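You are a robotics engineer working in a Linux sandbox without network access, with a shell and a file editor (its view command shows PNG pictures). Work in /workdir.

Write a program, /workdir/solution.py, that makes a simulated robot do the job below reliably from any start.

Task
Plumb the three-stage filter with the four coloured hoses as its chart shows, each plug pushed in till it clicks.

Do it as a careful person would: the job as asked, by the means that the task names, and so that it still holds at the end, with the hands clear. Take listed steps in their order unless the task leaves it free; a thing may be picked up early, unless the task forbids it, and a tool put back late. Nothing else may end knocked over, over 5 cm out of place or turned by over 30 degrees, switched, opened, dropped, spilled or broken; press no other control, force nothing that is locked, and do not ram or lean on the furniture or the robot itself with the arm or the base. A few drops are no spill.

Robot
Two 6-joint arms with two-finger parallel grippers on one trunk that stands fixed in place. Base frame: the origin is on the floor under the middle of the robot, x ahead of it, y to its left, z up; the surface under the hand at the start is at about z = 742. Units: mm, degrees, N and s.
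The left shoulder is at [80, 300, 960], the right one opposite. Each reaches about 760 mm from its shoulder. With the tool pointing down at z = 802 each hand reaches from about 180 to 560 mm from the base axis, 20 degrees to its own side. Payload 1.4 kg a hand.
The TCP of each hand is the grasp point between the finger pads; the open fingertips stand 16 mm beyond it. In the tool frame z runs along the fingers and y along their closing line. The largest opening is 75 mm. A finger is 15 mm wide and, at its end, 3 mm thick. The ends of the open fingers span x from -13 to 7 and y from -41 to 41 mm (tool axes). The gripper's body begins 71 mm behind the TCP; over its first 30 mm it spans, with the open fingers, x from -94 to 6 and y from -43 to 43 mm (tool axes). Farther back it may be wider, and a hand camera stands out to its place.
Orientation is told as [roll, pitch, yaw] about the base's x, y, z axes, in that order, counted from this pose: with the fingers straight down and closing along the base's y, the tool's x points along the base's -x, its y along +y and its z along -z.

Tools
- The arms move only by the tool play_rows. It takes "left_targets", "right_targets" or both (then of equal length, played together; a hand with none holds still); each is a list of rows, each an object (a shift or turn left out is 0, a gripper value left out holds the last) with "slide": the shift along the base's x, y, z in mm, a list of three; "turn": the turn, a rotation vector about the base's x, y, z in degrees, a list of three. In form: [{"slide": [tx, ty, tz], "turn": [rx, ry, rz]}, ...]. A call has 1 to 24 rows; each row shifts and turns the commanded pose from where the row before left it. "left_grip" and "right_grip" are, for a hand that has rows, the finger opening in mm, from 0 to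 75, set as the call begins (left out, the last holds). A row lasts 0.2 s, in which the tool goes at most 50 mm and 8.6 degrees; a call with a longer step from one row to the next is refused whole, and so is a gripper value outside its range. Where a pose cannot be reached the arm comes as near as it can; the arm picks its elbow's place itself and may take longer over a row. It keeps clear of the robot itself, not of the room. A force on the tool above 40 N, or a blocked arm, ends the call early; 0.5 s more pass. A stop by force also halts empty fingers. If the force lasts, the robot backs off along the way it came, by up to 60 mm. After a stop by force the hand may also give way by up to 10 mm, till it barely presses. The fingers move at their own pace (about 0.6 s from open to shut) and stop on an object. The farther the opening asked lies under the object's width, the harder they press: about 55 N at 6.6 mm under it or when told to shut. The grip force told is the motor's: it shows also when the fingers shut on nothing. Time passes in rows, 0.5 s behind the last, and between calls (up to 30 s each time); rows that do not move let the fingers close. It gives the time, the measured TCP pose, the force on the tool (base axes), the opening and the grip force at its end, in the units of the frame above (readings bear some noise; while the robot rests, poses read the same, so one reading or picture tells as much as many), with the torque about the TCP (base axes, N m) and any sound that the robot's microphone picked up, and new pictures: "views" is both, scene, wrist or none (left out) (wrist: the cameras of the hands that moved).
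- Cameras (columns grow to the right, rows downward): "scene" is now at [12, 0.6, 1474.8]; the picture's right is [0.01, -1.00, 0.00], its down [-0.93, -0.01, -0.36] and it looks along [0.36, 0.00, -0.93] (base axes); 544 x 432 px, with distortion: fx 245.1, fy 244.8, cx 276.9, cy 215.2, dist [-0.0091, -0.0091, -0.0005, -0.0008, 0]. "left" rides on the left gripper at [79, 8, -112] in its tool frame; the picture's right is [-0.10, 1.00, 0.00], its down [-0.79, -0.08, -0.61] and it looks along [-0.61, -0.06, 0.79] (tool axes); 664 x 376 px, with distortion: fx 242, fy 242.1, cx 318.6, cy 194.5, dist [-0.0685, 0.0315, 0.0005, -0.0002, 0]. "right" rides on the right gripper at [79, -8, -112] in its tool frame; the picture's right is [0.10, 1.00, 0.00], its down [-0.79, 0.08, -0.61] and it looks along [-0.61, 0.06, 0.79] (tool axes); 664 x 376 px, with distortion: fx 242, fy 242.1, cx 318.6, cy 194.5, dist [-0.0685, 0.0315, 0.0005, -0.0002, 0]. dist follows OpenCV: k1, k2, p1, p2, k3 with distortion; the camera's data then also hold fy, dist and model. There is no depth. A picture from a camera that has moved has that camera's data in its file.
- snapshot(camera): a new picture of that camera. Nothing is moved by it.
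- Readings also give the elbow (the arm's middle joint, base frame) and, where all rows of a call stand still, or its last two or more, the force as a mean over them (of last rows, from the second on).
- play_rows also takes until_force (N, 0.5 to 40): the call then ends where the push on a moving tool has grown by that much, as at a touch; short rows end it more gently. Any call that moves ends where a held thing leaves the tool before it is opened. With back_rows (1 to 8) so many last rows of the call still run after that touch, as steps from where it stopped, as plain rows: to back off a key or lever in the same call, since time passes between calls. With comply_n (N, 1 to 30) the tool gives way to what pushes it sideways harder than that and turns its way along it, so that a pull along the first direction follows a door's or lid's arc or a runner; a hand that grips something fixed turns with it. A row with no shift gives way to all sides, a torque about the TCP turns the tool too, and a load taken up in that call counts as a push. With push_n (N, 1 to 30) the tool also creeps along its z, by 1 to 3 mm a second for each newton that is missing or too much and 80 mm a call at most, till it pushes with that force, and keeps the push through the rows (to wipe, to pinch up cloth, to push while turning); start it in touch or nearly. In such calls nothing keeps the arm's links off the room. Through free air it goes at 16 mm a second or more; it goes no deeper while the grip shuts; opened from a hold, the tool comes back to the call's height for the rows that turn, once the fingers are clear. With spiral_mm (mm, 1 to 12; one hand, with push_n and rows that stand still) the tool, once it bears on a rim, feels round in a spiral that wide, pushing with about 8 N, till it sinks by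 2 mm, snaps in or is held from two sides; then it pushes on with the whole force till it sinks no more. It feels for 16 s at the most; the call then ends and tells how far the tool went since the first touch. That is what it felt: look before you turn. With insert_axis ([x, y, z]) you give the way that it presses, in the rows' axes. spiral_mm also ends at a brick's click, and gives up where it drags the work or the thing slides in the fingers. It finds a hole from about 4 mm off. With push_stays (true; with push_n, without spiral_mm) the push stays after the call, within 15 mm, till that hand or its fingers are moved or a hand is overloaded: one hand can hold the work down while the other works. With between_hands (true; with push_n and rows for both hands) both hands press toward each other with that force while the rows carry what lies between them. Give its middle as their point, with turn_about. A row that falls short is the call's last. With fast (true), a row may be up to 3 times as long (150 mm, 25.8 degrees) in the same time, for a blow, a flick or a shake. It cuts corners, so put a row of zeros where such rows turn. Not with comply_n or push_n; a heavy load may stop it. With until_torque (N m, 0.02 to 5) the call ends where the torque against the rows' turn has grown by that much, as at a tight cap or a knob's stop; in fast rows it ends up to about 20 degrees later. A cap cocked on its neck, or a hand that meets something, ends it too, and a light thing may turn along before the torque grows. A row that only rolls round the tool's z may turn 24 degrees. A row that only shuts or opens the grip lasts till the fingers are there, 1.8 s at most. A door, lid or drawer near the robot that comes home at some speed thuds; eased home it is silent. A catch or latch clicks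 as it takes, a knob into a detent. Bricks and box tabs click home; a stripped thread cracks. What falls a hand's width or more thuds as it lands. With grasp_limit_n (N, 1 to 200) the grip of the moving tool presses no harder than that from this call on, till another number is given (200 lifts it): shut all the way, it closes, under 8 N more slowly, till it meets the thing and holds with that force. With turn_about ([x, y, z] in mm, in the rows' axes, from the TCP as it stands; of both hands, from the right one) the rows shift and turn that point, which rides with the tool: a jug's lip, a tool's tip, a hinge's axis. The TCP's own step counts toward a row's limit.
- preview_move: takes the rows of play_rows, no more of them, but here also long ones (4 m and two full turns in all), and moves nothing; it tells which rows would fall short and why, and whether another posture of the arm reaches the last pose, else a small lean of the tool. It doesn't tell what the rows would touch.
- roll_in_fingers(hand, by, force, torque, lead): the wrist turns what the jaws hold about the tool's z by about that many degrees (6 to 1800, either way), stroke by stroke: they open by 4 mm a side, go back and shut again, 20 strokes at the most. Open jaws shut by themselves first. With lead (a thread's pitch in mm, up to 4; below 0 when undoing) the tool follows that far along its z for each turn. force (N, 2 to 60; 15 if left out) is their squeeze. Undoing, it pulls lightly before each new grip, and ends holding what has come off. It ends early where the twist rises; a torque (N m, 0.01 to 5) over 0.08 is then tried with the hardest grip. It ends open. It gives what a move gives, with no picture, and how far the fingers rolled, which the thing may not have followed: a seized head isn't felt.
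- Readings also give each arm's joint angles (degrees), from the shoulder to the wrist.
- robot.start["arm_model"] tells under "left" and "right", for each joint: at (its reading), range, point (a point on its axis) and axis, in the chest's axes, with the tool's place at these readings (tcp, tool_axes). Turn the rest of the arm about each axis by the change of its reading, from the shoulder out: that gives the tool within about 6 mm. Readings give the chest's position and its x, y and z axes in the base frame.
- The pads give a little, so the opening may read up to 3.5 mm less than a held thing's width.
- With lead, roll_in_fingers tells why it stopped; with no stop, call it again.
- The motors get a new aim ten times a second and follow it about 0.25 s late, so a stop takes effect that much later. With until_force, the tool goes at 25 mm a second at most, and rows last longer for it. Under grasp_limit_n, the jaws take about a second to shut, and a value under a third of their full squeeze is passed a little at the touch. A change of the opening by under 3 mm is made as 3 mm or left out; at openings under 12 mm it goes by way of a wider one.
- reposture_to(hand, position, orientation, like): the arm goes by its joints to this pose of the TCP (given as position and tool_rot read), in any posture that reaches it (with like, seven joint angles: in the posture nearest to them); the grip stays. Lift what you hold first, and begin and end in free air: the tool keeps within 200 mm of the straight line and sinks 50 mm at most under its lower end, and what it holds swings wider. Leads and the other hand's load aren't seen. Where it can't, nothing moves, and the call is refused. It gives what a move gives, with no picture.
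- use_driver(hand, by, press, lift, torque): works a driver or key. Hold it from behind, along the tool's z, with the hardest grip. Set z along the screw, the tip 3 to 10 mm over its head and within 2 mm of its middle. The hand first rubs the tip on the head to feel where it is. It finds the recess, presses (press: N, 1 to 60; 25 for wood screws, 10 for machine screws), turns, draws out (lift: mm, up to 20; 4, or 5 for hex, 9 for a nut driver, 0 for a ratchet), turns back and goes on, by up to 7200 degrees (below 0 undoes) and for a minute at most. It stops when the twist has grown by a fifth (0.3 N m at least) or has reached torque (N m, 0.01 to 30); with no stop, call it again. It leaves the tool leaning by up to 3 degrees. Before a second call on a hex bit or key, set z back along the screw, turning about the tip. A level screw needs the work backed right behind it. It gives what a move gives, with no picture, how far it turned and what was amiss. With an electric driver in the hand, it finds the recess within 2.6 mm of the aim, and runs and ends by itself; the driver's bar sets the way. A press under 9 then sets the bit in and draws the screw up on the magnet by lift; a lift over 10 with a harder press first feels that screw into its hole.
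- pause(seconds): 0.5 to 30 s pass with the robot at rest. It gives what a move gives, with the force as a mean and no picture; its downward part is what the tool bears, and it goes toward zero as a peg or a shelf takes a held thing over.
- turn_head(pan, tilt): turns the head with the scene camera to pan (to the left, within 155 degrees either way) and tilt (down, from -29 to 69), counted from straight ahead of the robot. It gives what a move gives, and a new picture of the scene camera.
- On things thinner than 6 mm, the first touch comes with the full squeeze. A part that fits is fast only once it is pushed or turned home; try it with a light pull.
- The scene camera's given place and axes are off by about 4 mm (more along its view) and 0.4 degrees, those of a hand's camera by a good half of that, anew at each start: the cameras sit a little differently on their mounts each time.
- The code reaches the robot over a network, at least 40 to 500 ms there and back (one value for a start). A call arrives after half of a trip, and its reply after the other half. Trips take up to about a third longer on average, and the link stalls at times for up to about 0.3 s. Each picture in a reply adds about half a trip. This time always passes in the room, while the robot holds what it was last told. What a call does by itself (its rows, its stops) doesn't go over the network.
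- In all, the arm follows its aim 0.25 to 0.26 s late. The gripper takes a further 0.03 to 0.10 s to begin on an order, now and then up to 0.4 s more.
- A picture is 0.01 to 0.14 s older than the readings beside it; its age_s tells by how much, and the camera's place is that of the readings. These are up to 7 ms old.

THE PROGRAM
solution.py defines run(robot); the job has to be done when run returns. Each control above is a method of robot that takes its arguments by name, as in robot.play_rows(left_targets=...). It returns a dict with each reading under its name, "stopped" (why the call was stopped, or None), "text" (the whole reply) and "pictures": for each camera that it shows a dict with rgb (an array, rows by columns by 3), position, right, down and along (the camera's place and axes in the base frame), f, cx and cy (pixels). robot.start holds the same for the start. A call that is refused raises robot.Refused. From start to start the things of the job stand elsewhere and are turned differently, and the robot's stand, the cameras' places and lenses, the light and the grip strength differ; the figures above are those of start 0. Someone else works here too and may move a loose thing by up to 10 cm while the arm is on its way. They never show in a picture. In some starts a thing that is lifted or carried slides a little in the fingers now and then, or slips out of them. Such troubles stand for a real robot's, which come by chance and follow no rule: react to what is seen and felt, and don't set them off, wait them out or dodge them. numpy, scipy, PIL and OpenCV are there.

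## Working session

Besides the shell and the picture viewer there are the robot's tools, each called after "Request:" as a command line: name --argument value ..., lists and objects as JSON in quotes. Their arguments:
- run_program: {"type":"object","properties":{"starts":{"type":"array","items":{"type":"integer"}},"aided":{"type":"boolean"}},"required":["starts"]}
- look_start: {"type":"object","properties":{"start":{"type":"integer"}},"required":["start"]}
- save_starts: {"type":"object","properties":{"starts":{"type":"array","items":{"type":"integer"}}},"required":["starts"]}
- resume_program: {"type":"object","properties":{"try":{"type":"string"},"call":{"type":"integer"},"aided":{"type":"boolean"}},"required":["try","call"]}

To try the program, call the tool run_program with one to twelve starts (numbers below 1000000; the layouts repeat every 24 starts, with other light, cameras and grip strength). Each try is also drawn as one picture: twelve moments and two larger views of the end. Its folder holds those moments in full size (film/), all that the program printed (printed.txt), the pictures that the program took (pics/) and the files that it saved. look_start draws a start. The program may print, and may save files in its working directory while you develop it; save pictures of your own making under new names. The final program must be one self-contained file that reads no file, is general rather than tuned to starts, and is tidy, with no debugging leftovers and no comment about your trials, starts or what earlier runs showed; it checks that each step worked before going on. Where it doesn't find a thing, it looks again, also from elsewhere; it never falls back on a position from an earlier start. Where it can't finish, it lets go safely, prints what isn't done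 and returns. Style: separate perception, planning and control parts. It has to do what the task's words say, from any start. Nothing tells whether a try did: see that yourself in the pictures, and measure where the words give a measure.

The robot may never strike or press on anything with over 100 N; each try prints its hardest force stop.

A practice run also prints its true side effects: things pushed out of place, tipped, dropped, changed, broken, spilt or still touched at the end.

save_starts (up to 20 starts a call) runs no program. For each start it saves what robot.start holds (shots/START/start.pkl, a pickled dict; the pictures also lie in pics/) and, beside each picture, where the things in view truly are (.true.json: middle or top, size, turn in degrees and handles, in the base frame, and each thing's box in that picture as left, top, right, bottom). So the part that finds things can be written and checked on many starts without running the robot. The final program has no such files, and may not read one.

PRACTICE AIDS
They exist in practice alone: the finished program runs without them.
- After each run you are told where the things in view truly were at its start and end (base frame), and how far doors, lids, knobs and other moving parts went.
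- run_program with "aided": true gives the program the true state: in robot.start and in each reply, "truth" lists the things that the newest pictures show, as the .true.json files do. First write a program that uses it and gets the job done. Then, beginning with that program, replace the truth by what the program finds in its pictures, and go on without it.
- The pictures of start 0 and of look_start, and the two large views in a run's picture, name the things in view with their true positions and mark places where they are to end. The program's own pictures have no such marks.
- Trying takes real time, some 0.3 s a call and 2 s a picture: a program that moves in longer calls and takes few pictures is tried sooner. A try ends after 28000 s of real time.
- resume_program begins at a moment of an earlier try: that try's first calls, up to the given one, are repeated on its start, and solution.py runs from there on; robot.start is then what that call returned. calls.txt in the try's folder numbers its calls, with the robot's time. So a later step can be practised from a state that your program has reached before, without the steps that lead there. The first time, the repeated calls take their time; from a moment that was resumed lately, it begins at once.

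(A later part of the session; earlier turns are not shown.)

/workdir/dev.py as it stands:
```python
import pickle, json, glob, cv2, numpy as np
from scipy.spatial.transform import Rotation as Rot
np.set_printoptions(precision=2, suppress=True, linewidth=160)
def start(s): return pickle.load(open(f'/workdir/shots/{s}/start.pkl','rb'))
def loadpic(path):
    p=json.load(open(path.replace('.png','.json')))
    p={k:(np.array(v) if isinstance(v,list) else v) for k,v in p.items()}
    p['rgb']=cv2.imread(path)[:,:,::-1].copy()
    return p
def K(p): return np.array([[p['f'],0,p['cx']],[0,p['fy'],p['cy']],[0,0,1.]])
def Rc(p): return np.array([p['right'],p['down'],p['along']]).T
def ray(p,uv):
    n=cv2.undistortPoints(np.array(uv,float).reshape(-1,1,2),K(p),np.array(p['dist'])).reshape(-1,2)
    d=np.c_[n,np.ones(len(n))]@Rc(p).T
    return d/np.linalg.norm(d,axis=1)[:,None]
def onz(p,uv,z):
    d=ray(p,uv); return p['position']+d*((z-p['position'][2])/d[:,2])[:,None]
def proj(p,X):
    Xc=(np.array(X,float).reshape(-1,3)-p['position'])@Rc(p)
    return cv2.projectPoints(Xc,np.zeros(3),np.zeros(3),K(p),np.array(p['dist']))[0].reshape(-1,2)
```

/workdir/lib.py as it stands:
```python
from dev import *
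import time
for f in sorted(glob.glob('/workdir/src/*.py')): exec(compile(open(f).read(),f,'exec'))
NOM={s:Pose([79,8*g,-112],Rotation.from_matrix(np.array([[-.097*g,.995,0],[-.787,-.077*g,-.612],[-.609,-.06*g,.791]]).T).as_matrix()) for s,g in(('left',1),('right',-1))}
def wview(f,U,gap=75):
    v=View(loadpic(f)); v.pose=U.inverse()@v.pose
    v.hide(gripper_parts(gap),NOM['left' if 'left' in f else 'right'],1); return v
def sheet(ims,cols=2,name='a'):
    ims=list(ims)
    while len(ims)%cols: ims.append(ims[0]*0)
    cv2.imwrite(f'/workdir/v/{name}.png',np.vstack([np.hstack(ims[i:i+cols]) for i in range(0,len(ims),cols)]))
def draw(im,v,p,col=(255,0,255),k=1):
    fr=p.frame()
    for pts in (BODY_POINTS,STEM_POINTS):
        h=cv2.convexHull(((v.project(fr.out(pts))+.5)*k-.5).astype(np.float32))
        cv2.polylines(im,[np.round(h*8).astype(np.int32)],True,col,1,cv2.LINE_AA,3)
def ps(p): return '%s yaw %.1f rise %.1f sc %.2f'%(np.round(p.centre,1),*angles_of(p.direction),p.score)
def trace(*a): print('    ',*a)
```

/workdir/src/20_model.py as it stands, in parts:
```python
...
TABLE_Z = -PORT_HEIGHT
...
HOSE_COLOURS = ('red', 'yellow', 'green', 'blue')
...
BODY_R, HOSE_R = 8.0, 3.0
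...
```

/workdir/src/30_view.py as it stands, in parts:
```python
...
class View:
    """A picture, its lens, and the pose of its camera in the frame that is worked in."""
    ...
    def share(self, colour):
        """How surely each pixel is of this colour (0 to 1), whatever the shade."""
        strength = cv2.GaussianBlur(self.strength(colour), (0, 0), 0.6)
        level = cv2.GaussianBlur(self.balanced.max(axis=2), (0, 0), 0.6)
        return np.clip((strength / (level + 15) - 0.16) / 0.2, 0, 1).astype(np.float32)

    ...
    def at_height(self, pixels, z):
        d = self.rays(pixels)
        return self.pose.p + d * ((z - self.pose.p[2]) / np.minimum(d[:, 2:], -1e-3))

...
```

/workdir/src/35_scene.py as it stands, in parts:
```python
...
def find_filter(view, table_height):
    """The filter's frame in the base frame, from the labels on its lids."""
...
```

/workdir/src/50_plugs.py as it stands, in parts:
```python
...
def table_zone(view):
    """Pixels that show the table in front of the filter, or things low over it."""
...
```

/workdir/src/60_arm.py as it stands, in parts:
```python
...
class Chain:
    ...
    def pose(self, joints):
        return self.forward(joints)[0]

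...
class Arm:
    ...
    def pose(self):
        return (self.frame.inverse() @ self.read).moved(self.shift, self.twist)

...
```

Request:
run_program --starts '[0,8,9,11,12,19,6,3]' --aided true

```text
start 0: the program ran to its end; ended at 19 s after 12 calls; force stops 0; side effects: none; picture: runs/015_start0/film.png
truly, at the start (base frame, mm): red hose middle [234.0, 62.0, 746.0]; red hose plug middle [328.0, 98.0, 749.0], turned 94.0 degrees; red hose plug middle [332.0, 38.0, 749.0], turned 94.0 degrees; yellow hose middle [274.0, 296.0, 748.0]; yellow hose plug middle [365.0, 332.0, 749.0], turned 95.0 degrees; yellow hose plug middle [370.0, 301.0, 750.0], turned 110.0 degrees; green hose middle [276.0, -59.0, 746.0]; green hose plug middle [372.0, -89.0, 749.0], turned 55.0 degrees; green hose plug middle [338.0, -138.0, 749.0], turned 55.0 degrees; blue hose middle [253.0, 236.0, 748.0]; blue hose plug middle [351.0, 223.0, 750.0], turned 65.0 degrees; blue hose plug middle [334.0, 176.0, 749.0], turned 70.0 degrees; knurled nut middle [375.0, -405.0, 890.0], turned -90.0 degrees; spray guard middle [375.0, -405.0, 872.0], turned -90.0 degrees; black disc middle [375.0, -405.0, 868.0], turned -90.0 degrees; scaled disc middle [315.0, -275.0, 750.0], turned -90.0 degrees
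truly, at the end (base frame, mm): red hose middle [234.0, 62.0, 746.0]; red hose plug middle [328.0, 98.0, 749.0], turned 94.0 degrees; red hose plug middle [332.0, 38.0, 749.0], turned 94.0 degrees; yellow hose middle [274.0, 296.0, 748.0]; yellow hose plug middle [365.0, 332.0, 749.0], turned 95.0 degrees; yellow hose plug middle [370.0, 301.0, 750.0], turned 110.0 degrees; green hose middle [276.0, -59.0, 746.0]; green hose plug middle [372.0, -89.0, 749.0], turned 55.0 degrees; green hose plug middle [338.0, -138.0, 749.0], turned 55.0 degrees; blue hose middle [253.0, 236.0, 748.0]; blue hose plug middle [351.0, 223.0, 750.0], turned 65.0 degrees; blue hose plug middle [334.0, 176.0, 749.0], turned 70.0 degrees; hose chart middle [649.0, 105.0, 873.0], turned -90.0 degrees; short divider middle [565.0, 613.0, 771.0], turned 0.0 degrees; scaled disc middle [315.0, -275.0, 750.0], turned -90.0 degrees; long divider middle [565.0, 647.0, 771.0], turned 0.0 degrees
1 2.4 l 9 [258.4, 517.4, 979.1] [0.3, -24.3, 39.8] F [-2.4, -2.8, -1.9] gap 74.9 0.1   
2 5.0 r 10 [259.4, -518.5, 980.1] [-0.2, -25.0, -40.0] F [0.9, -1.0, 1.4] gap 74.9 0.1   
3 None snapshot scene  
    study [424.3 109.6 869.5] {'red': (0, 1), 'yellow': (2, 3), 'green': (4, 5), 'blue': (6, 7)} [330]
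True
4 7.9 l 10 [274.0, 245.5, 901.2] [0.1, 4.1, -0.1] F [-3.6, 1.1, -1.0] gap 74.9 0.1   
5 None snapshot left  
    look True 9 [ 2.5  7.2 -1.4] [ 3.3  1.1 -2. ]
True
6 9.7 l 5 [265.3, 125.1, 901.3] [-3.3, 4.1, 1.2] F [-2.8, 2.5, -0.6] gap 74.9 0.0   
7 None snapshot left  
    look True 5 [ 4.  11.8 -2.7] [ 4.6  0.4 -1.9]
8 13.2 l 13 [255.0, 504.0, 981.2] [-4.3, -21.9, 43.3] F [2.1, 1.2, 2.1] gap 74.9 0.1   
True
9 16.9 r 16 [270.6, -23.2, 900.6] [-0.1, 4.6, -0.4] F [-3.5, -4.7, -1.5] gap 74.9 0.1   
10 None snapshot right  
    look True 9 [ 4.8 -6.1  0.2] [-0.7  1.6  1.5]
True
11 18.7 r 5 [264.6, 94.1, 900.2] [1.2, 3.7, -1.7] F [-4.4, -6.7, -2.7] gap 74.9 0.1   
12 None snapshot right  
    look True 5 [ 6.2 -7.6 -2.2] [-1.4  1.3  1.4]

start 8: the program ran to its end; ended at 23 s after 12 calls; force stops 0; side effects: none; picture: runs/015_start8/film.png
truly, at the start (base frame, mm): red hose middle [297.0, 32.0, 748.0]; red hose plug middle [374.0, -28.0, 750.0], turned 36.0 degrees; red hose plug middle [347.0, -52.0, 749.0], turned 47.0 degrees; yellow hose middle [268.0, 230.0, 746.0]; yellow hose plug middle [369.0, 224.0, 749.0], turned 69.0 degrees; yellow hose plug middle [348.0, 168.0, 749.0], turned 69.0 degrees; green hose middle [312.0, -160.0, 746.0]; green hose plug middle [410.0, -188.0, 749.0], turned 57.0 degrees; green hose plug middle [377.0, -238.0, 749.0], turned 57.0 degrees; blue hose middle [326.0, 80.0, 748.0]; blue hose plug middle [419.0, 103.0, 749.0], turned 89.0 degrees; blue hose plug middle [422.0, 84.0, 750.0], turned 107.0 degrees; scaled disc middle [365.0, -375.0, 750.0], turned -90.0 degrees; knurled nut middle [425.0, -505.0, 890.0], turned -90.0 degrees; spray guard middle [425.0, -505.0, 872.0], turned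 -90.0 degrees; black disc middle [425.0, -505.0, 868.0], turned -90.0 degrees
truly, at the end (base frame, mm): red hose middle [297.0, 32.0, 748.0]; red hose plug middle [374.0, -28.0, 750.0], turned 36.0 degrees; red hose plug middle [347.0, -52.0, 749.0], turned 47.0 degrees; yellow hose middle [268.0, 230.0, 746.0]; yellow hose plug middle [369.0, 224.0, 749.0], turned 69.0 degrees; yellow hose plug middle [348.0, 168.0, 749.0], turned 69.0 degrees; green hose middle [312.0, -160.0, 746.0]; green hose plug middle [410.0, -188.0, 749.0], turned 57.0 degrees; green hose plug middle [377.0, -238.0, 749.0], turned 57.0 degrees; blue hose middle [326.0, 80.0, 748.0]; blue hose plug middle [419.0, 103.0, 749.0], turned 89.0 degrees; blue hose plug middle [422.0, 84.0, 750.0], turned 107.0 degrees; scaled disc middle [365.0, -375.0, 750.0], turned -90.0 degrees; short divider middle [615.0, 513.0, 771.0], turned 0.0 degrees; long divider middle [615.0, 547.0, 771.0], turned 0.0 degrees; short divider middle [615.0, 581.0, 771.0], turned 0.0 degrees
1 2.8 l 10 [260.6, 519.7, 977.5] [0.4, -24.3, 40.0] F [3.1, 3.2, 0.3] gap 75.0 0.0   
2 5.6 r 10 [259.4, -518.6, 979.3] [0.2, -24.3, -39.8] F [0.0, 2.4, -1.3] gap 75.0 0.2   
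3 None snapshot scene  
    study [471.6   8.8 869.5] {'red': (0, 1), 'yellow': (2, 3), 'green': (4, 5), 'blue': (6, 7)} [330]
True
4 9.6 l 13 [269.2, 139.9, 903.0] [-0.2, 4.0, -0.1] F [-1.1, 1.5, 0.7] gap 75.0 0.1   
5 None snapshot left  
    look True 8 [-6.4 -3.5  0.6] [-1.8 -2.7  1.3]
True
6 12.1 l 5 [277.3, 34.8, 898.7] [1.6, 7.4, -1.2] F [-5.2, 4.6, -1.9] gap 75.0 0.1   
7 None snapshot left  
    look True 4 [-7.  -5.5 -4.9] [-2.2 -3.   1. ]
8 16.7 l 16 [263.2, 522.7, 981.0] [4.3, -23.3, 37.2] F [-2.2, -1.3, -1.4] gap 75.0 0.0   
True
9 20.1 r 13 [270.3, -123.6, 902.3] [-0.2, 4.0, -0.5] F [-4.5, -3.2, -0.4] gap 75.0 0.2   
10 None snapshot right  
    look True 7 [ 0.5 -6.5 -1.4] [-2.1  0.7  1.7]
True
11 22.4 r 5 [270.7, -3.1, 901.2] [2.3, 4.4, -1.3] F [-3.8, -3.7, -0.3] gap 75.0 0.1   
12 None snapshot right  
    look True 4 [ 2.5 -8.2 -2.7] [-2.9  0.2  1.6]

start 9: the program ran to its end; ended at 19 s after 12 calls; force stops 0; side effects: none; picture: runs/015_start9/film.png
truly, at the start (base frame, mm): red hose middle [323.0, 6.0, 746.0]; red hose plug middle [422.0, 27.0, 749.0], turned 85.0 degrees; red hose plug middle [416.0, -33.0, 749.0], turned 85.0 degrees; yellow hose middle [229.0, 177.0, 747.0]; yellow hose plug middle [289.0, 255.0, 750.0], turned 127.0 degrees; yellow hose plug middle [304.0, 234.0, 750.0], turned 144.0 degrees; green hose middle [285.0, -75.0, 746.0]; green hose plug middle [385.0, -91.0, 749.0], turned 64.0 degrees; green hose plug middle [358.0, -145.0, 749.0], turned 64.0 degrees; blue hose middle [244.0, 141.0, 749.0]; blue hose plug middle [347.0, 121.0, 749.0], turned 62.0 degrees; blue hose plug middle [303.0, 56.0, 750.0], turned 53.0 degrees; scaled disc middle [365.0, -325.0, 750.0], turned -90.0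 degrees; knurled nut middle [425.0, -455.0, 890.0], turned -90.0 degrees; spray guard middle [425.0, -455.0, 872.0], turned -90.0 degrees; black disc middle [425.0, -455.0, 868.0], turned -90.0 degrees
truly, at the end (base frame, mm): red hose middle [323.0, 6.0, 746.0]; red hose plug middle [422.0, 27.0, 749.0], turned 85.0 degrees; red hose plug middle [416.0, -33.0, 749.0], turned 85.0 degrees; yellow hose middle [229.0, 177.0, 747.0]; yellow hose plug middle [289.0, 255.0, 750.0], turned 127.0 degrees; yellow hose plug middle [304.0, 234.0, 750.0], turned 144.0 degrees; green hose middle [285.0, -75.0, 746.0]; green hose plug middle [385.0, -91.0, 749.0], turned 64.0 degrees; green hose plug middle [358.0, -145.0, 749.0], turned 64.0 degrees; blue hose middle [244.0, 141.0, 749.0]; blue hose plug middle [347.0, 121.0, 749.0], turned 62.0 degrees; blue hose plug middle [303.0, 56.0, 750.0], turned 53.0 degrees; scaled disc middle [365.0, -325.0, 750.0], turned -90.0 degrees; short divider middle [615.0, 563.0, 771.0], turned 0.0 degrees; long divider middle [615.0, 597.0, 771.0], turned 0.0 degrees; short divider middle [615.0, 631.0, 771.0], turned 0.0 degrees
1 2.6 l 10 [260.5, 519.5, 978.7] [0.4, -24.6, 39.7] F [1.8, 1.1, 1.7] gap 75.0 0.1   
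2 5.2 r 10 [260.0, -520.4, 978.3] [-0.3, -24.6, -40.1] F [2.2, -2.9, 2.0] gap 75.0 0.0   
3 None snapshot scene  
    study [478.2  55.  869.5] {'red': (0, 1), 'yellow': (2, 3), 'green': (4, 5), 'blue': (6, 7)} [330]
True
4 8.4 l 11 [269.5, 185.7, 900.6] [-0.1, 4.4, 0.9] F [-5.0, 2.1, -2.0] gap 75.0 0.0   
5 None snapshot left  
    look True 6 [ 2.4 -4.2 -2. ] [0.5 0.3 0.5]
True
6 10.3 l 5 [265.4, 77.5, 902.7] [-0.4, 4.7, -0.2] F [3.7, -0.1, 0.2] gap 75.0 0.1   
7 None snapshot left  
    look False 3 [ 2.4 -4.2 -2. ] [0.5 0.3 0.5]
8 14.0 l 14 [258.2, 519.1, 980.4] [-0.8, -24.4, 39.4] F [-0.1, -1.6, -1.3] gap 75.0 0.1   
True
9 17.4 r 14 [270.6, -78.6, 900.1] [0.1, 4.5, 0.7] F [-3.7, -3.5, -1.8] gap 75.0 0.1   
10 None snapshot right  
    look True 5 [ 2.5 -5.1  0.6] [ 2.1 -0.2  2.7]
True
11 19.3 r 5 [267.8, 38.6, 901.3] [-1.8, 5.0, -2.7] F [-4.4, -7.6, -1.4] gap 75.0 0.0   
12 None snapshot right  
    look True 4 [ 0.7 -4.5 -4.3] [ 1.7 -0.7  2.5]

start 11: the program ran to its end; ended at 26 s after 12 calls; force stops 0; side effects: none; picture: runs/015_start11/film.png
truly, at the start (base frame, mm): red hose middle [292.0, 1.0, 746.0]; red hose plug middle [393.0, -6.0, 749.0], turned 69.0 degrees; red hose plug middle [371.0, -62.0, 749.0], turned 69.0 degrees; yellow hose middle [294.0, 151.0, 748.0]; yellow hose plug middle [366.0, 218.0, 749.0], turned 118.0 degrees; yellow hose plug middle [377.0, 197.0, 750.0], turned 136.0 degrees; green hose middle [273.0, -92.0, 746.0]; green hose plug middle [369.0, -123.0, 749.0], turned 55.0 degrees; green hose plug middle [335.0, -172.0, 749.0], turned 55.0 degrees; blue hose middle [305.0, 91.0, 748.0]; blue hose plug middle [406.0, 80.0, 749.0], turned 65.0 degrees; blue hose plug middle [379.0, 23.0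, 749.0], turned 65.0 degrees; scaled disc middle [365.0, -375.0, 750.0], turned -90.0 degrees; knurled nut middle [425.0, -505.0, 890.0], turned -90.0 degrees; spray guard middle [425.0, -505.0, 872.0], turned -90.0 degrees; black disc middle [425.0, -505.0, 868.0], turned -90.0 degrees
truly, at the end (base frame, mm): red hose middle [292.0, 1.0, 746.0]; red hose plug middle [393.0, -6.0, 749.0], turned 69.0 degrees; red hose plug middle [371.0, -62.0, 749.0], turned 69.0 degrees; yellow hose middle [294.0, 151.0, 748.0]; yellow hose plug middle [366.0, 218.0, 749.0], turned 118.0 degrees; yellow hose plug middle [377.0, 197.0, 750.0], turned 136.0 degrees; green hose middle [273.0, -92.0, 746.0]; green hose plug middle [369.0, -123.0, 749.0], turned 55.0 degrees; green hose plug middle [335.0, -172.0, 749.0], turned 55.0 degrees; blue hose middle [305.0, 91.0, 748.0]; blue hose plug middle [406.0, 80.0, 749.0], turned 65.0 degrees; blue hose plug middle [379.0, 23.0, 749.0], turned 65.0 degrees; scaled disc middle [365.0, -375.0, 750.0], turned -90.0 degrees; short divider middle [615.0, 513.0, 771.0], turned 0.0 degrees; long divider middle [615.0, 547.0, 771.0], turned 0.0 degrees; short divider middle [615.0, 581.0, 771.0], turned 0.0 degrees
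1 2.9 l 10 [260.6, 517.3, 978.3] [0.2, -24.7, 39.9] F [0.9, 0.2, -0.6] gap 75.0 0.1   
2 5.8 r 10 [257.8, -518.1, 977.1] [0.0, -24.2, -40.1] F [2.3, -1.5, 0.8] gap 75.0 0.1   
3 None snapshot scene  
    study [468.4  16.9 869.5] {'red': (0, 1), 'yellow': (2, 3), 'green': (4, 5), 'blue': (6, 7)} [330]
True
4 10.2 l 12 [268.8, 149.0, 900.4] [-0.2, 4.6, -0.2] F [-3.7, 2.8, -1.2] gap 75.0 0.0   
5 None snapshot left  
    look True 7 [-6.6  6.1 -1.1] [ 0.8 -0.8  2.4]
True
6 13.1 l 5 [278.2, 33.9, 900.7] [-0.6, 5.5, -2.2] F [-3.8, 4.1, -1.8] gap 75.0 0.2   
7 None snapshot left  
    look True 4 [-6.5  5.7 -2.9] [ 0.9 -1.   2.4]
8 18.1 l 15 [264.2, 510.1, 985.2] [-0.3, -22.7, 37.5] F [-2.5, -3.3, -1.7] gap 75.0 0.1   
True
9 21.7 r 13 [271.4, -119.8, 901.9] [-0.1, 3.9, 0.0] F [-1.9, -1.2, -0.4] gap 75.0 0.2   
10 None snapshot right  
    look True 6 [-7.7 11.1 -2.8] [ 1.6 -1.5 -0.4]
True
11 24.6 r 5 [278.9, -11.4, 902.3] [-1.5, 6.4, 0.1] F [-4.0, -4.2, -1.0] gap 75.0 0.1   
12 None snapshot right  
    look True 5 [-7.7 11.3 -6. ] [ 1.7 -1.4 -0.4]

start 12: the program ran to its end; ended at 23 s after 12 calls; force stops 0; side effects: none; picture: runs/015_start12/film.png
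truly, at the start (base frame, mm): red hose middle [326.0, 20.0, 746.0]; red hose plug middle [415.0, 65.0, 749.0], turned 101.0 degrees; red hose plug middle [426.0, 14.0, 749.0], turned 104.0 degrees; yellow hose middle [288.0, 325.0, 746.0]; yellow hose plug middle [387.0, 345.0, 749.0], turned 84.0 degrees; yellow hose plug middle [381.0, 286.0, 749.0], turned 84.0 degrees; green hose middle [285.0, 2.0, 748.0]; green hose plug middle [369.0, -46.0, 750.0], turned 44.0 degrees; green hose plug middle [351.0, -71.0, 749.0], turned 57.0 degrees; blue hose middle [267.0, 191.0, 746.0]; blue hose plug middle [368.0, 202.0, 749.0], turned 79.0 degrees; blue hose plug middle [356.0, 143.0, 749.0], turned 79.0 degrees; knurled nut middle [425.0, -405.0, 890.0], turned -90.0 degrees; spray guard middle [425.0, -405.0, 872.0], turned -90.0 degrees; black disc middle [425.0, -405.0, 868.0], turned -90.0 degrees; scaled disc middle [365.0, -275.0, 750.0], turned -90.0 degrees
truly, at the end (base frame, mm): red hose middle [326.0, 20.0, 746.0]; red hose plug middle [415.0, 65.0, 749.0], turned 101.0 degrees; red hose plug middle [426.0, 14.0, 749.0], turned 104.0 degrees; yellow hose middle [288.0, 325.0, 746.0]; yellow hose plug middle [387.0, 345.0, 749.0], turned 84.0 degrees; yellow hose plug middle [381.0, 286.0, 749.0], turned 84.0 degrees; green hose middle [285.0, 2.0, 748.0]; green hose plug middle [369.0, -46.0, 750.0], turned 44.0 degrees; green hose plug middle [351.0, -71.0, 749.0], turned 57.0 degrees; blue hose middle [267.0, 191.0, 746.0]; blue hose plug middle [368.0, 202.0, 749.0], turned 79.0 degrees; blue hose plug middle [356.0, 143.0, 749.0], turned 79.0 degrees; scaled disc middle [365.0, -275.0, 750.0], turned -90.0 degrees; short divider middle [615.0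, 613.0, 771.0], turned 0.0 degrees; long divider middle [615.0, 647.0, 771.0], turned 0.0 degrees; short divider middle [615.0, 681.0, 771.0], turned 0.0 degrees
1 2.8 l 10 [259.7, 518.5, 978.1] [0.5, -24.5, 40.2] F [1.9, 2.2, 3.1] gap 74.9 0.0   
2 5.6 r 10 [259.2, -518.9, 977.3] [0.0, -24.3, -40.2] F [2.2, -1.7, 2.0] gap 74.9 0.1   
3 None snapshot scene  
    study [475.2 110.8 869.5] {'red': (0, 1), 'yellow': (2, 3), 'green': (4, 5), 'blue': (6, 7)} [330]
True
4 9.2 l 10 [270.8, 245.9, 901.2] [-0.3, 4.3, -0.6] F [-2.9, 1.3, -0.9] gap 74.9 0.0   
5 None snapshot left  
    look True 8 [-0.7  0.7  0.4] [-1.5 -3.8  1.5]
True
6 11.7 l 5 [271.2, 132.4, 900.3] [1.2, 8.9, -2.0] F [-3.0, 1.4, -0.4] gap 74.9 0.0   
7 None snapshot left  
    look True 4 [-2.  -2.6 -6.3] [-2.1 -4.5  1.6]
8 16.2 l 13 [261.0, 517.5, 984.9] [5.2, -22.4, 36.7] F [0.5, 0.9, 2.4] gap 74.9 0.0   
True
9 20.2 r 16 [270.4, -21.3, 902.7] [0.1, 3.8, -0.2] F [-1.4, -2.2, -0.3] gap 74.9 0.0   
10 None snapshot right  
    look True 7 [ 5.   3.8 -4. ] [-0.1 -2.1  2.6]
True
11 22.7 r 5 [265.8, 83.3, 903.1] [0.1, 7.3, -3.2] F [-5.6, -7.3, -2.5] gap 74.9 0.3   
12 None snapshot right  
    look False 3 [ 5.   3.8 -4. ] [-0.1 -2.1  2.6]

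start 19: the program ran to its end; ended at 20 s after 12 calls; force stops 0; side effects: none; picture: runs/015_start19/film.png
truly, at the start (base frame, mm): red hose middle [316.0, -149.0, 749.0]; red hose plug middle [398.0, -90.0, 749.0], turned -36.0 degrees; red hose plug middle [347.0, -52.0, 751.0], turned -36.0 degrees; yellow hose middle [259.0, 106.0, 748.0]; yellow hose plug middle [364.0, 108.0, 749.0], turned 73.0 degrees; yellow hose plug middle [333.0, 33.0, 750.0], turned 64.0 degrees; green hose middle [319.0, -243.0, 746.0]; green hose plug middle [416.0, -241.0, 749.0], turned 73.0 degrees; green hose plug middle [411.0, -285.0, 749.0], turned 81.0 degrees; blue hose middle [328.0, 44.0, 746.0]; blue hose plug middle [426.0, 65.0, 749.0], turned 83.0 degrees; blue hose plug middle [422.0, 5.0, 749.0], turned 85.0 degrees; scaled disc middle [365.0, -475.0, 750.0], turned -90.0 degrees; short divider middle [615.0, 413.0, 771.0], turned 0.0 degrees; long divider middle [615.0, 447.0, 771.0], turned 0.0 degrees; short divider middle [615.0, 481.0, 771.0], turned 0.0 degrees
truly, at the end (base frame, mm): red hose middle [316.0, -149.0, 749.0]; red hose plug middle [398.0, -90.0, 749.0], turned -36.0 degrees; red hose plug middle [347.0, -52.0, 751.0], turned -36.0 degrees; yellow hose middle [259.0, 106.0, 748.0]; yellow hose plug middle [364.0, 108.0, 749.0], turned 73.0 degrees; yellow hose plug middle [333.0, 33.0, 750.0], turned 64.0 degrees; green hose middle [319.0, -243.0, 746.0]; green hose plug middle [411.0, -285.0, 749.0], turned 81.0 degrees; blue hose middle [328.0, 44.0, 746.0]; blue hose plug middle [426.0, 65.0, 749.0], turned 83.0 degrees; blue hose plug middle [422.0, 5.0, 749.0], turned 85.0 degrees; scaled disc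 middle [365.0, -475.0, 750.0], turned -90.0 degrees; short divider middle [615.0, 481.0, 771.0], turned 0.0 degrees; short divider middle [615.0, 515.0, 771.0], turned 0.0 degrees; long divider middle [615.0, 447.0, 771.0], turned 0.0 degrees; long divider middle [615.0, 549.0, 771.0], turned 0.0 degrees
1 2.6 l 10 [261.0, 521.0, 979.4] [0.4, -24.7, 39.9] F [2.3, 2.8, 2.4] gap 75.1 0.0   
2 5.2 r 10 [259.4, -519.1, 977.9] [0.0, -24.5, -40.2] F [-0.5, 1.9, -1.6] gap 75.1 0.1   
3 None snapshot scene  
    study [480.1 -83.3 869.5] {'red': (0, 1), 'yellow': (2, 3), 'green': (4, 5), 'blue': (6, 7)} [330]
True
4 9.1 l 15 [269.3, 48.7, 899.2] [-0.2, 4.3, 0.0] F [-2.2, 3.7, -2.0] gap 75.1 0.1   
5 None snapshot left  
    look True 6 [ 5.  17.4 -8.4] [ 0.8 -0.4 -0.7]
True
6 10.9 l 5 [265.0, -82.1, 909.2] [-1.0, 5.6, 0.8] F [-3.6, 6.6, -2.0] gap 75.1 0.1   
7 None snapshot left  
    look False 3 [ 5.  17.4 -8.4] [ 0.8 -0.4 -0.7]
8 15.5 l 18 [252.4, 498.1, 988.1] [-0.3, -23.4, 41.1] F [-2.5, -1.8, -2.9] gap 75.1 0.0   
True
9 18.2 r 11 [271.6, -213.5, 902.9] [-0.1, 4.0, 0.2] F [-2.7, -1.2, -1.0] gap 75.1 0.0   
10 None snapshot right  
    look True 7 [ 9.3  6.7 -2.5] [-1.1 -0.2  0.7]
True
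11 19.9 r 5 [259.0, -112.4, 901.0] [0.8, 5.5, -0.6] F [-2.6, -3.3, -0.8] gap 75.1 0.1   
12 None snapshot right  
    look False 3 [ 9.3  6.7 -2.5] [-1.1 -0.2  0.7]

start 6: the program ran to its end; ended at 20 s after 12 calls; force stops 0; side effects: none; picture: runs/015_start6/film.png
truly, at the start (base frame, mm): red hose middle [265.0, -3.0, 746.0]; red hose plug middle [366.0, 4.0, 749.0], turned 76.0 degrees; red hose plug middle [352.0, -55.0, 749.0], turned 77.0 degrees; yellow hose middle [254.0, 181.0, 747.0]; yellow hose plug middle [340.0, 228.0, 751.0], turned -45.0 degrees; yellow hose plug middle [317.0, 255.0, 751.0], turned -57.0 degrees; green hose middle [312.0, -156.0, 746.0]; green hose plug middle [409.0, -127.0, 749.0], turned 89.0 degrees; green hose plug middle [409.0, -187.0, 749.0], turned 89.0 degrees; blue hose middle [310.0, 107.0, 746.0]; blue hose plug middle [407.0, 103.0, 749.0], turned 71.0 degrees; blue hose plug middle [400.0, 66.0, 749.0], turned 81.0 degrees; scaled disc middle [365.0, -375.0, 750.0], turned -90.0 degrees; knurled nut middle [425.0, -505.0, 890.0], turned -90.0 degrees; spray guard middle [425.0, -505.0, 872.0], turned -90.0 degrees; black disc middle [425.0, -505.0, 868.0], turned -90.0 degrees
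truly, at the end (base frame, mm): red hose middle [265.0, -3.0, 746.0]; red hose plug middle [366.0, 4.0, 749.0], turned 76.0 degrees; red hose plug middle [352.0, -55.0, 749.0], turned 77.0 degrees; yellow hose middle [254.0, 181.0, 747.0]; yellow hose plug middle [340.0, 228.0, 751.0], turned -45.0 degrees; yellow hose plug middle [317.0, 255.0, 751.0], turned -57.0 degrees; green hose middle [312.0, -156.0, 746.0]; green hose plug middle [409.0, -127.0, 749.0], turned 89.0 degrees; green hose plug middle [409.0, -187.0, 749.0], turned 89.0 degrees; blue hose middle [310.0, 107.0, 746.0]; blue hose plug middle [407.0, 103.0, 749.0], turned 71.0 degrees; blue hose plug middle [400.0, 66.0, 749.0], turned 81.0 degrees; scaled disc middle [365.0, -375.0, 750.0], turned -90.0 degrees; short divider middle [615.0, 513.0, 771.0], turned 0.0 degrees; long divider middle [615.0, 547.0, 771.0], turned 0.0 degrees; short divider middle [615.0, 581.0, 771.0], turned 0.0 degrees
1 2.7 l 10 [260.3, 520.4, 980.5] [0.3, -24.6, 40.1] F [-1.3, -0.5, -0.7] gap 75.0 0.1   
2 5.3 r 10 [258.5, -520.7, 975.2] [0.0, -24.3, -40.2] F [2.1, -0.7, -0.4] gap 75.0 0.0   
3 None snapshot scene  
    study [476.6  15.8 869.5] {'red': (0, 1), 'yellow': (2, 3), 'green': (4, 5), 'blue': (6, 7)} [330]
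True
4 8.7 l 12 [268.0, 144.9, 898.1] [0.0, 4.6, -0.2] F [-4.5, 3.2, -2.0] gap 75.0 0.1   
5 None snapshot left  
    look True 6 [ 1.4  6.7 -0.7] [ 0.1 -2.3 -2.9]
True
6 10.8 l 5 [272.3, 27.0, 901.5] [-0.1, 6.9, 3.2] F [-3.9, 4.2, -1.7] gap 75.0 0.0   
7 None snapshot left  
    look True 5 [ 2.   6.4 -3.9] [-0.4 -2.6 -3.2]
8 14.7 l 15 [254.0, 514.1, 982.6] [2.3, -22.4, 42.4] F [-2.8, -3.7, -3.1] gap 75.0 0.1   
True
9 17.9 r 13 [274.0, -115.6, 906.0] [0.0, 3.8, 0.4] F [-2.3, -2.8, -0.3] gap 75.0 0.1   
10 None snapshot right  
    look True 8 [ 2.7  3.9 -0.9] [ 0.7 -1.4 -0.3]
True
11 19.8 r 5 [267.0, -11.1, 901.4] [-0.7, 6.4, 0.4] F [-1.4, -1.8, 0.2] gap 75.0 0.0   
12 None snapshot right  
    look True 4 [ 1.4  3.9 -4.6] [ 0.7 -1.8 -0.4]

start 3: the program ran to its end; ended at 20 s after 12 calls; force stops 0; side effects: none; picture: runs/015_start3/film.png
truly, at the start (base frame, mm): red hose middle [297.0, -60.0, 746.0]; red hose plug middle [372.0, 7.0, 749.0], turned 115.0 degrees; red hose plug middle [397.0, -47.0, 749.0], turned 115.0 degrees; yellow hose middle [314.0, 170.0, 746.0]; yellow hose plug middle [381.0, 246.0, 749.0], turned 121.0 degrees; yellow hose plug middle [412.0, 195.0, 749.0], turned 121.0 degrees; green hose middle [324.0, -144.0, 746.0]; green hose plug middle [421.0, -115.0, 749.0], turned 90.0 degrees; green hose plug middle [421.0, -175.0, 749.0], turned 90.0 degrees; blue hose middle [294.0, 77.0, 746.0]; blue hose plug middle [377.0, 136.0, 749.0], turned 108.0 degrees; blue hose plug middle [395.0, 78.0, 749.0], turned 108.0 degrees; scaled disc middle [365.0, -325.0, 750.0], turned -90.0 degrees; knurled nut middle [425.0, -455.0, 890.0], turned -90.0 degrees; spray guard middle [425.0, -455.0, 872.0], turned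 -90.0 degrees; black disc middle [425.0, -455.0, 868.0], turned -90.0 degrees
truly, at the end (base frame, mm): red hose middle [297.0, -60.0, 746.0]; red hose plug middle [372.0, 7.0, 749.0], turned 115.0 degrees; red hose plug middle [397.0, -47.0, 749.0], turned 115.0 degrees; yellow hose middle [314.0, 170.0, 746.0]; yellow hose plug middle [381.0, 246.0, 749.0], turned 121.0 degrees; yellow hose plug middle [412.0, 195.0, 749.0], turned 121.0 degrees; green hose middle [324.0, -144.0, 746.0]; green hose plug middle [421.0, -115.0, 749.0], turned 90.0 degrees; green hose plug middle [421.0, -175.0, 749.0], turned 90.0 degrees; blue hose middle [294.0, 77.0, 746.0]; blue hose plug middle [377.0, 136.0, 749.0], turned 108.0 degrees; blue hose plug middle [395.0, 78.0, 749.0], turned 108.0 degrees; scaled disc middle [365.0, -325.0, 750.0], turned -90.0 degrees; short divider middle [615.0, 563.0, 771.0], turned 0.0 degrees; long divider middle [615.0, 597.0, 771.0], turned 0.0 degrees; short divider middle [615.0, 631.0, 771.0], turned 0.0 degrees
1 2.9 l 10 [261.2, 519.3, 978.9] [0.5, -24.6, 39.7] F [-1.7, -1.8, -2.6] gap 74.9 0.1   
2 5.5 r 10 [261.4, -519.2, 980.5] [-0.1, -24.8, -40.1] F [-1.2, 3.0, -2.3] gap 74.9 0.1   
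3 None snapshot scene  
    study [478.   59.  869.5] {'red': (0, 1), 'yellow': (2, 3), 'green': (4, 5), 'blue': (6, 7)} [330]
True
4 8.6 l 11 [267.6, 188.7, 899.6] [-0.3, 4.4, 0.5] F [1.8, 0.2, -0.3] gap 74.9 0.0   
5 None snapshot left  
    look True 7 [ 8.7  0.3 -6.3] [ 1.2 -1.9 -0.9]
True
6 10.5 l 5 [260.7, 83.0, 910.0] [-0.8, 7.2, 0.7] F [-2.2, 3.4, -1.5] gap 74.9 0.0   
7 None snapshot left  
    look False 3 [ 8.7  0.3 -6.3] [ 1.2 -1.9 -0.9]
8 14.3 l 14 [251.9, 513.1, 984.4] [-0.1, -22.4, 40.9] F [-1.5, -3.6, -2.7] gap 74.9 0.1   
True
9 17.9 r 15 [265.9, -75.8, 899.4] [0.0, 4.4, 0.1] F [-2.2, -2.0, -0.6] gap 74.9 0.1   
10 None snapshot right  
    look True 7 [ 2.4  0.4 -3.1] [ 0.5 -1.2 -2.6]
True
11 19.7 r 5 [271.9, 40.9, 903.9] [-0.5, 6.3, 2.6] F [-4.6, -5.8, -2.3] gap 74.9 0.1   
12 None snapshot right  
    look False 3 [ 2.4  0.4 -3.1] [ 0.5 -1.2 -2.6]
```

```bash
cd /workdir; python - <<'E'
import cv2,numpy as np,glob
ims=[]
for s,k,box in ((0,0,(170,130)),(8,1,(170,130)),(9,0,(170,130)),(11,0,(210,130)),(12,2,(130,130)),(19,0,(170,130))):
    fs=sorted(f for f in glob.glob(f'runs/015_start{s}/pics/*.png') if 'scene' not in f and '000_' not in f)
    a=cv2.imread(fs[k])[::-1,::-1]
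    x,y=box; a=cv2.resize(a[y+46:y+246,x:x+330],None,fx=2,fy=2,interpolation=cv2.INTER_CUBIC)
    a=np.clip(a*1.3,0,255).astype(np.uint8)
    cv2.putText(a,str(s),(5,20),0,.7,(0,255,255),2); ims.append(a)
cv2.imwrite('v/a.png',np.vstack([np.hstack(ims[i:i+2]) for i in (0,2,4)]))
E
```

```text
(no output)
```

View /workdir/v/a.png

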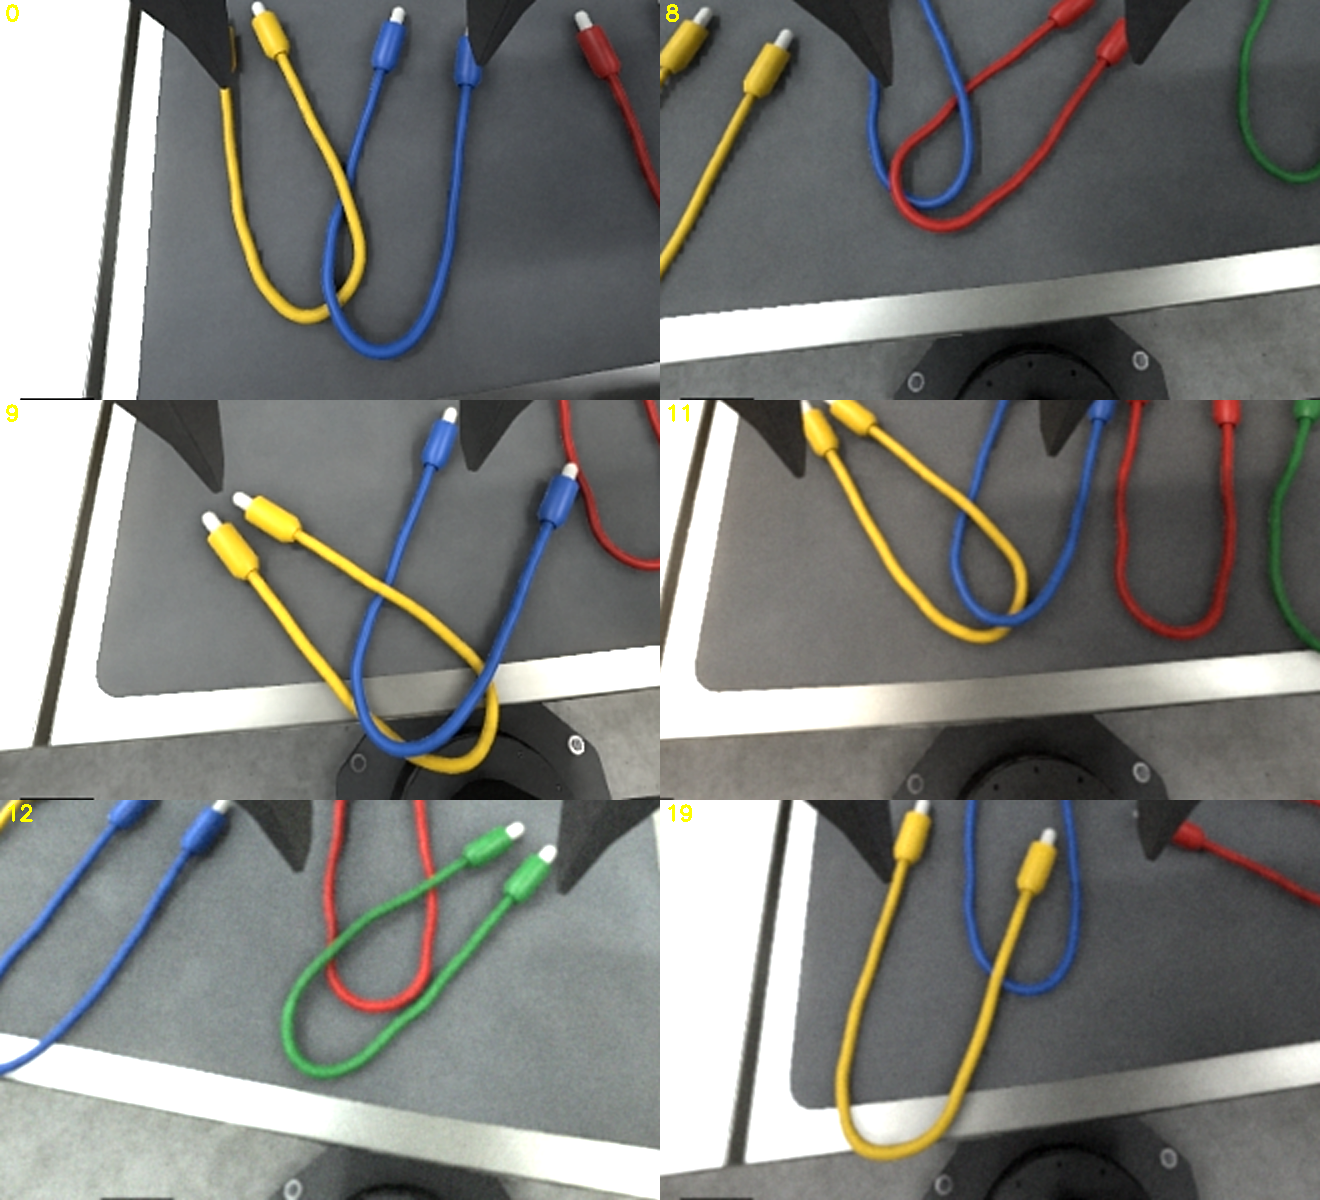

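```bash
cd /workdir; cp -r src keep/src_02; cat > src/52_hoses.py <<'E'


# ---------------------------------------------------------------- perception: hoses that lie across each other

Crossing = namedtuple('Crossing', 'upper lower place')


def grown(mask, pixels):
    disc = cv2.getStructuringElement(cv2.MORPH_ELLIPSE, (2 * pixels + 1,) * 2)
    return cv2.dilate(mask.astype(np.uint8), disc) > 0


def pieces(mask, touching):
    """How many sizeable pieces of a mask reach into a region."""
    _, labels, stats, _ = cv2.connectedComponentsWithStats(mask.astype(np.uint8))
    return sum(stats[k, cv2.CC_STAT_AREA] >= 14 for k in np.unique(labels[touching & mask]))


def find_crossings(view, colours):
    """Where two hoses meet, the lower one is seen in two pieces and the upper one whole."""
    zone = table_zone(view)
    masks = {colour: (view.share(colour) > 0.5) & zone for colour in colours}
    found = []
    for pair in itertools.combinations(colours, 2):
        meeting = grown(masks[pair[0]], 3) & grown(masks[pair[1]], 3)
        count, labels, _, middles = cv2.connectedComponentsWithStats(grown(meeting, 4).astype(np.uint8))
        for k in range(1, count):
            around = grown(labels == k, 5)
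            (whole, upper), (cut, lower) = sorted((pieces(masks[c] & around, labels == k), c) for c in pair)
            if 0 < whole < cut and not (around & view.hidden).any():
                found.append(Crossing(upper, lower, view.at_height(middles[k], TABLE_Z + 2 * HOSE_R)[0]))
    return found
E
cat > t22.py <<'E'
from lib import *
import pickle
for s in (0,8,9,11,12,19,6,3):
    st=pickle.load(open(f'shots/{s}/start.pkl','rb'))
    v=View(st['pictures']['scene']); U=find_filter(v,742)
    fs=sorted(f for f in glob.glob(f'runs/015_start{s}/pics/*.png') if 'scene' not in f and '000_' not in f)
    for f in fs:
        v=wview(f,U); t=time.time()
        print(s,round(v.pose.p[1]),[(c.upper[0]+'/'+c.lower[0],*np.round(c.place[:2]).astype(int).tolist()) for c in find_crossings(v,HOSE_COLOURS)],round(time.time()-t,2))
E
python t22.py
```

```text
0 142 [('b/y', -212, 146), ('y/b', -161, 137)] 0.06
0 26 [('b/y', -222, 136), ('y/b', -175, 126)] 0.06
0 -143 [] 0.06
0 -26 [] 0.06
8 138 [('r/b', -213, 83)] 0.06
8 31 [('r/b', -206, 85), ('b/r', -157, 51)] 0.05
8 -140 [('r/b', -195, 91), ('b/r', -149, 60)] 0.06
8 -22 [('r/b', -206, 94), ('b/r', -157, 60)] 0.05
9 140 [('b/y', -282, 121), ('b/y', -269, 70), ('y/b', -218, 114)] 0.06
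9 34 [('b/y', -283, 113), ('b/y', -267, 60), ('y/b', -222, 105)] 0.06
9 -141 [('b/y', -267, 111), ('b/y', -252, 59), ('y/b', -213, 100)] 0.06
9 -16 [('b/y', -272, 120), ('b/y', -258, 67), ('y/b', -213, 109)] 0.06
11 142 [('b/y', -227, 93), ('y/b', -164, 105)] 0.07
11 30 [('b/y', -221, 91), ('y/b', -161, 104)] 0.06
11 -144 [('b/y', -225, 81), ('y/b', -173, 94)] 0.07
11 -33 [('b/y', -224, 84), ('y/b', -167, 99)] 0.07
12 142 [('g/r', -212, -60), ('g/r', -164, -105)] 0.06
12 27 [('g/r', -202, -61)] 0.06
12 -140 [('g/r', -196, -73), ('g/r', -148, -125)] 0.06
12 -32 [('g/r', -202, -75)] 0.06
19 141 [('y/b', -211, 138)] 0.07
19 11 [('y/b', -213, 138)] 0.06
19 -138 [('y/b', -198, 159)] 0.07
19 -37 [('y/b', -207, 158)] 0.06
6 137 [] 0.05
6 15 [] 0.05
6 -138 [] 0.06
6 -32 [] 0.06
3 138 [] 0.07
3 34 [] 0.06
3 -140 [] 0.06
3 -25 [] 0.06
```

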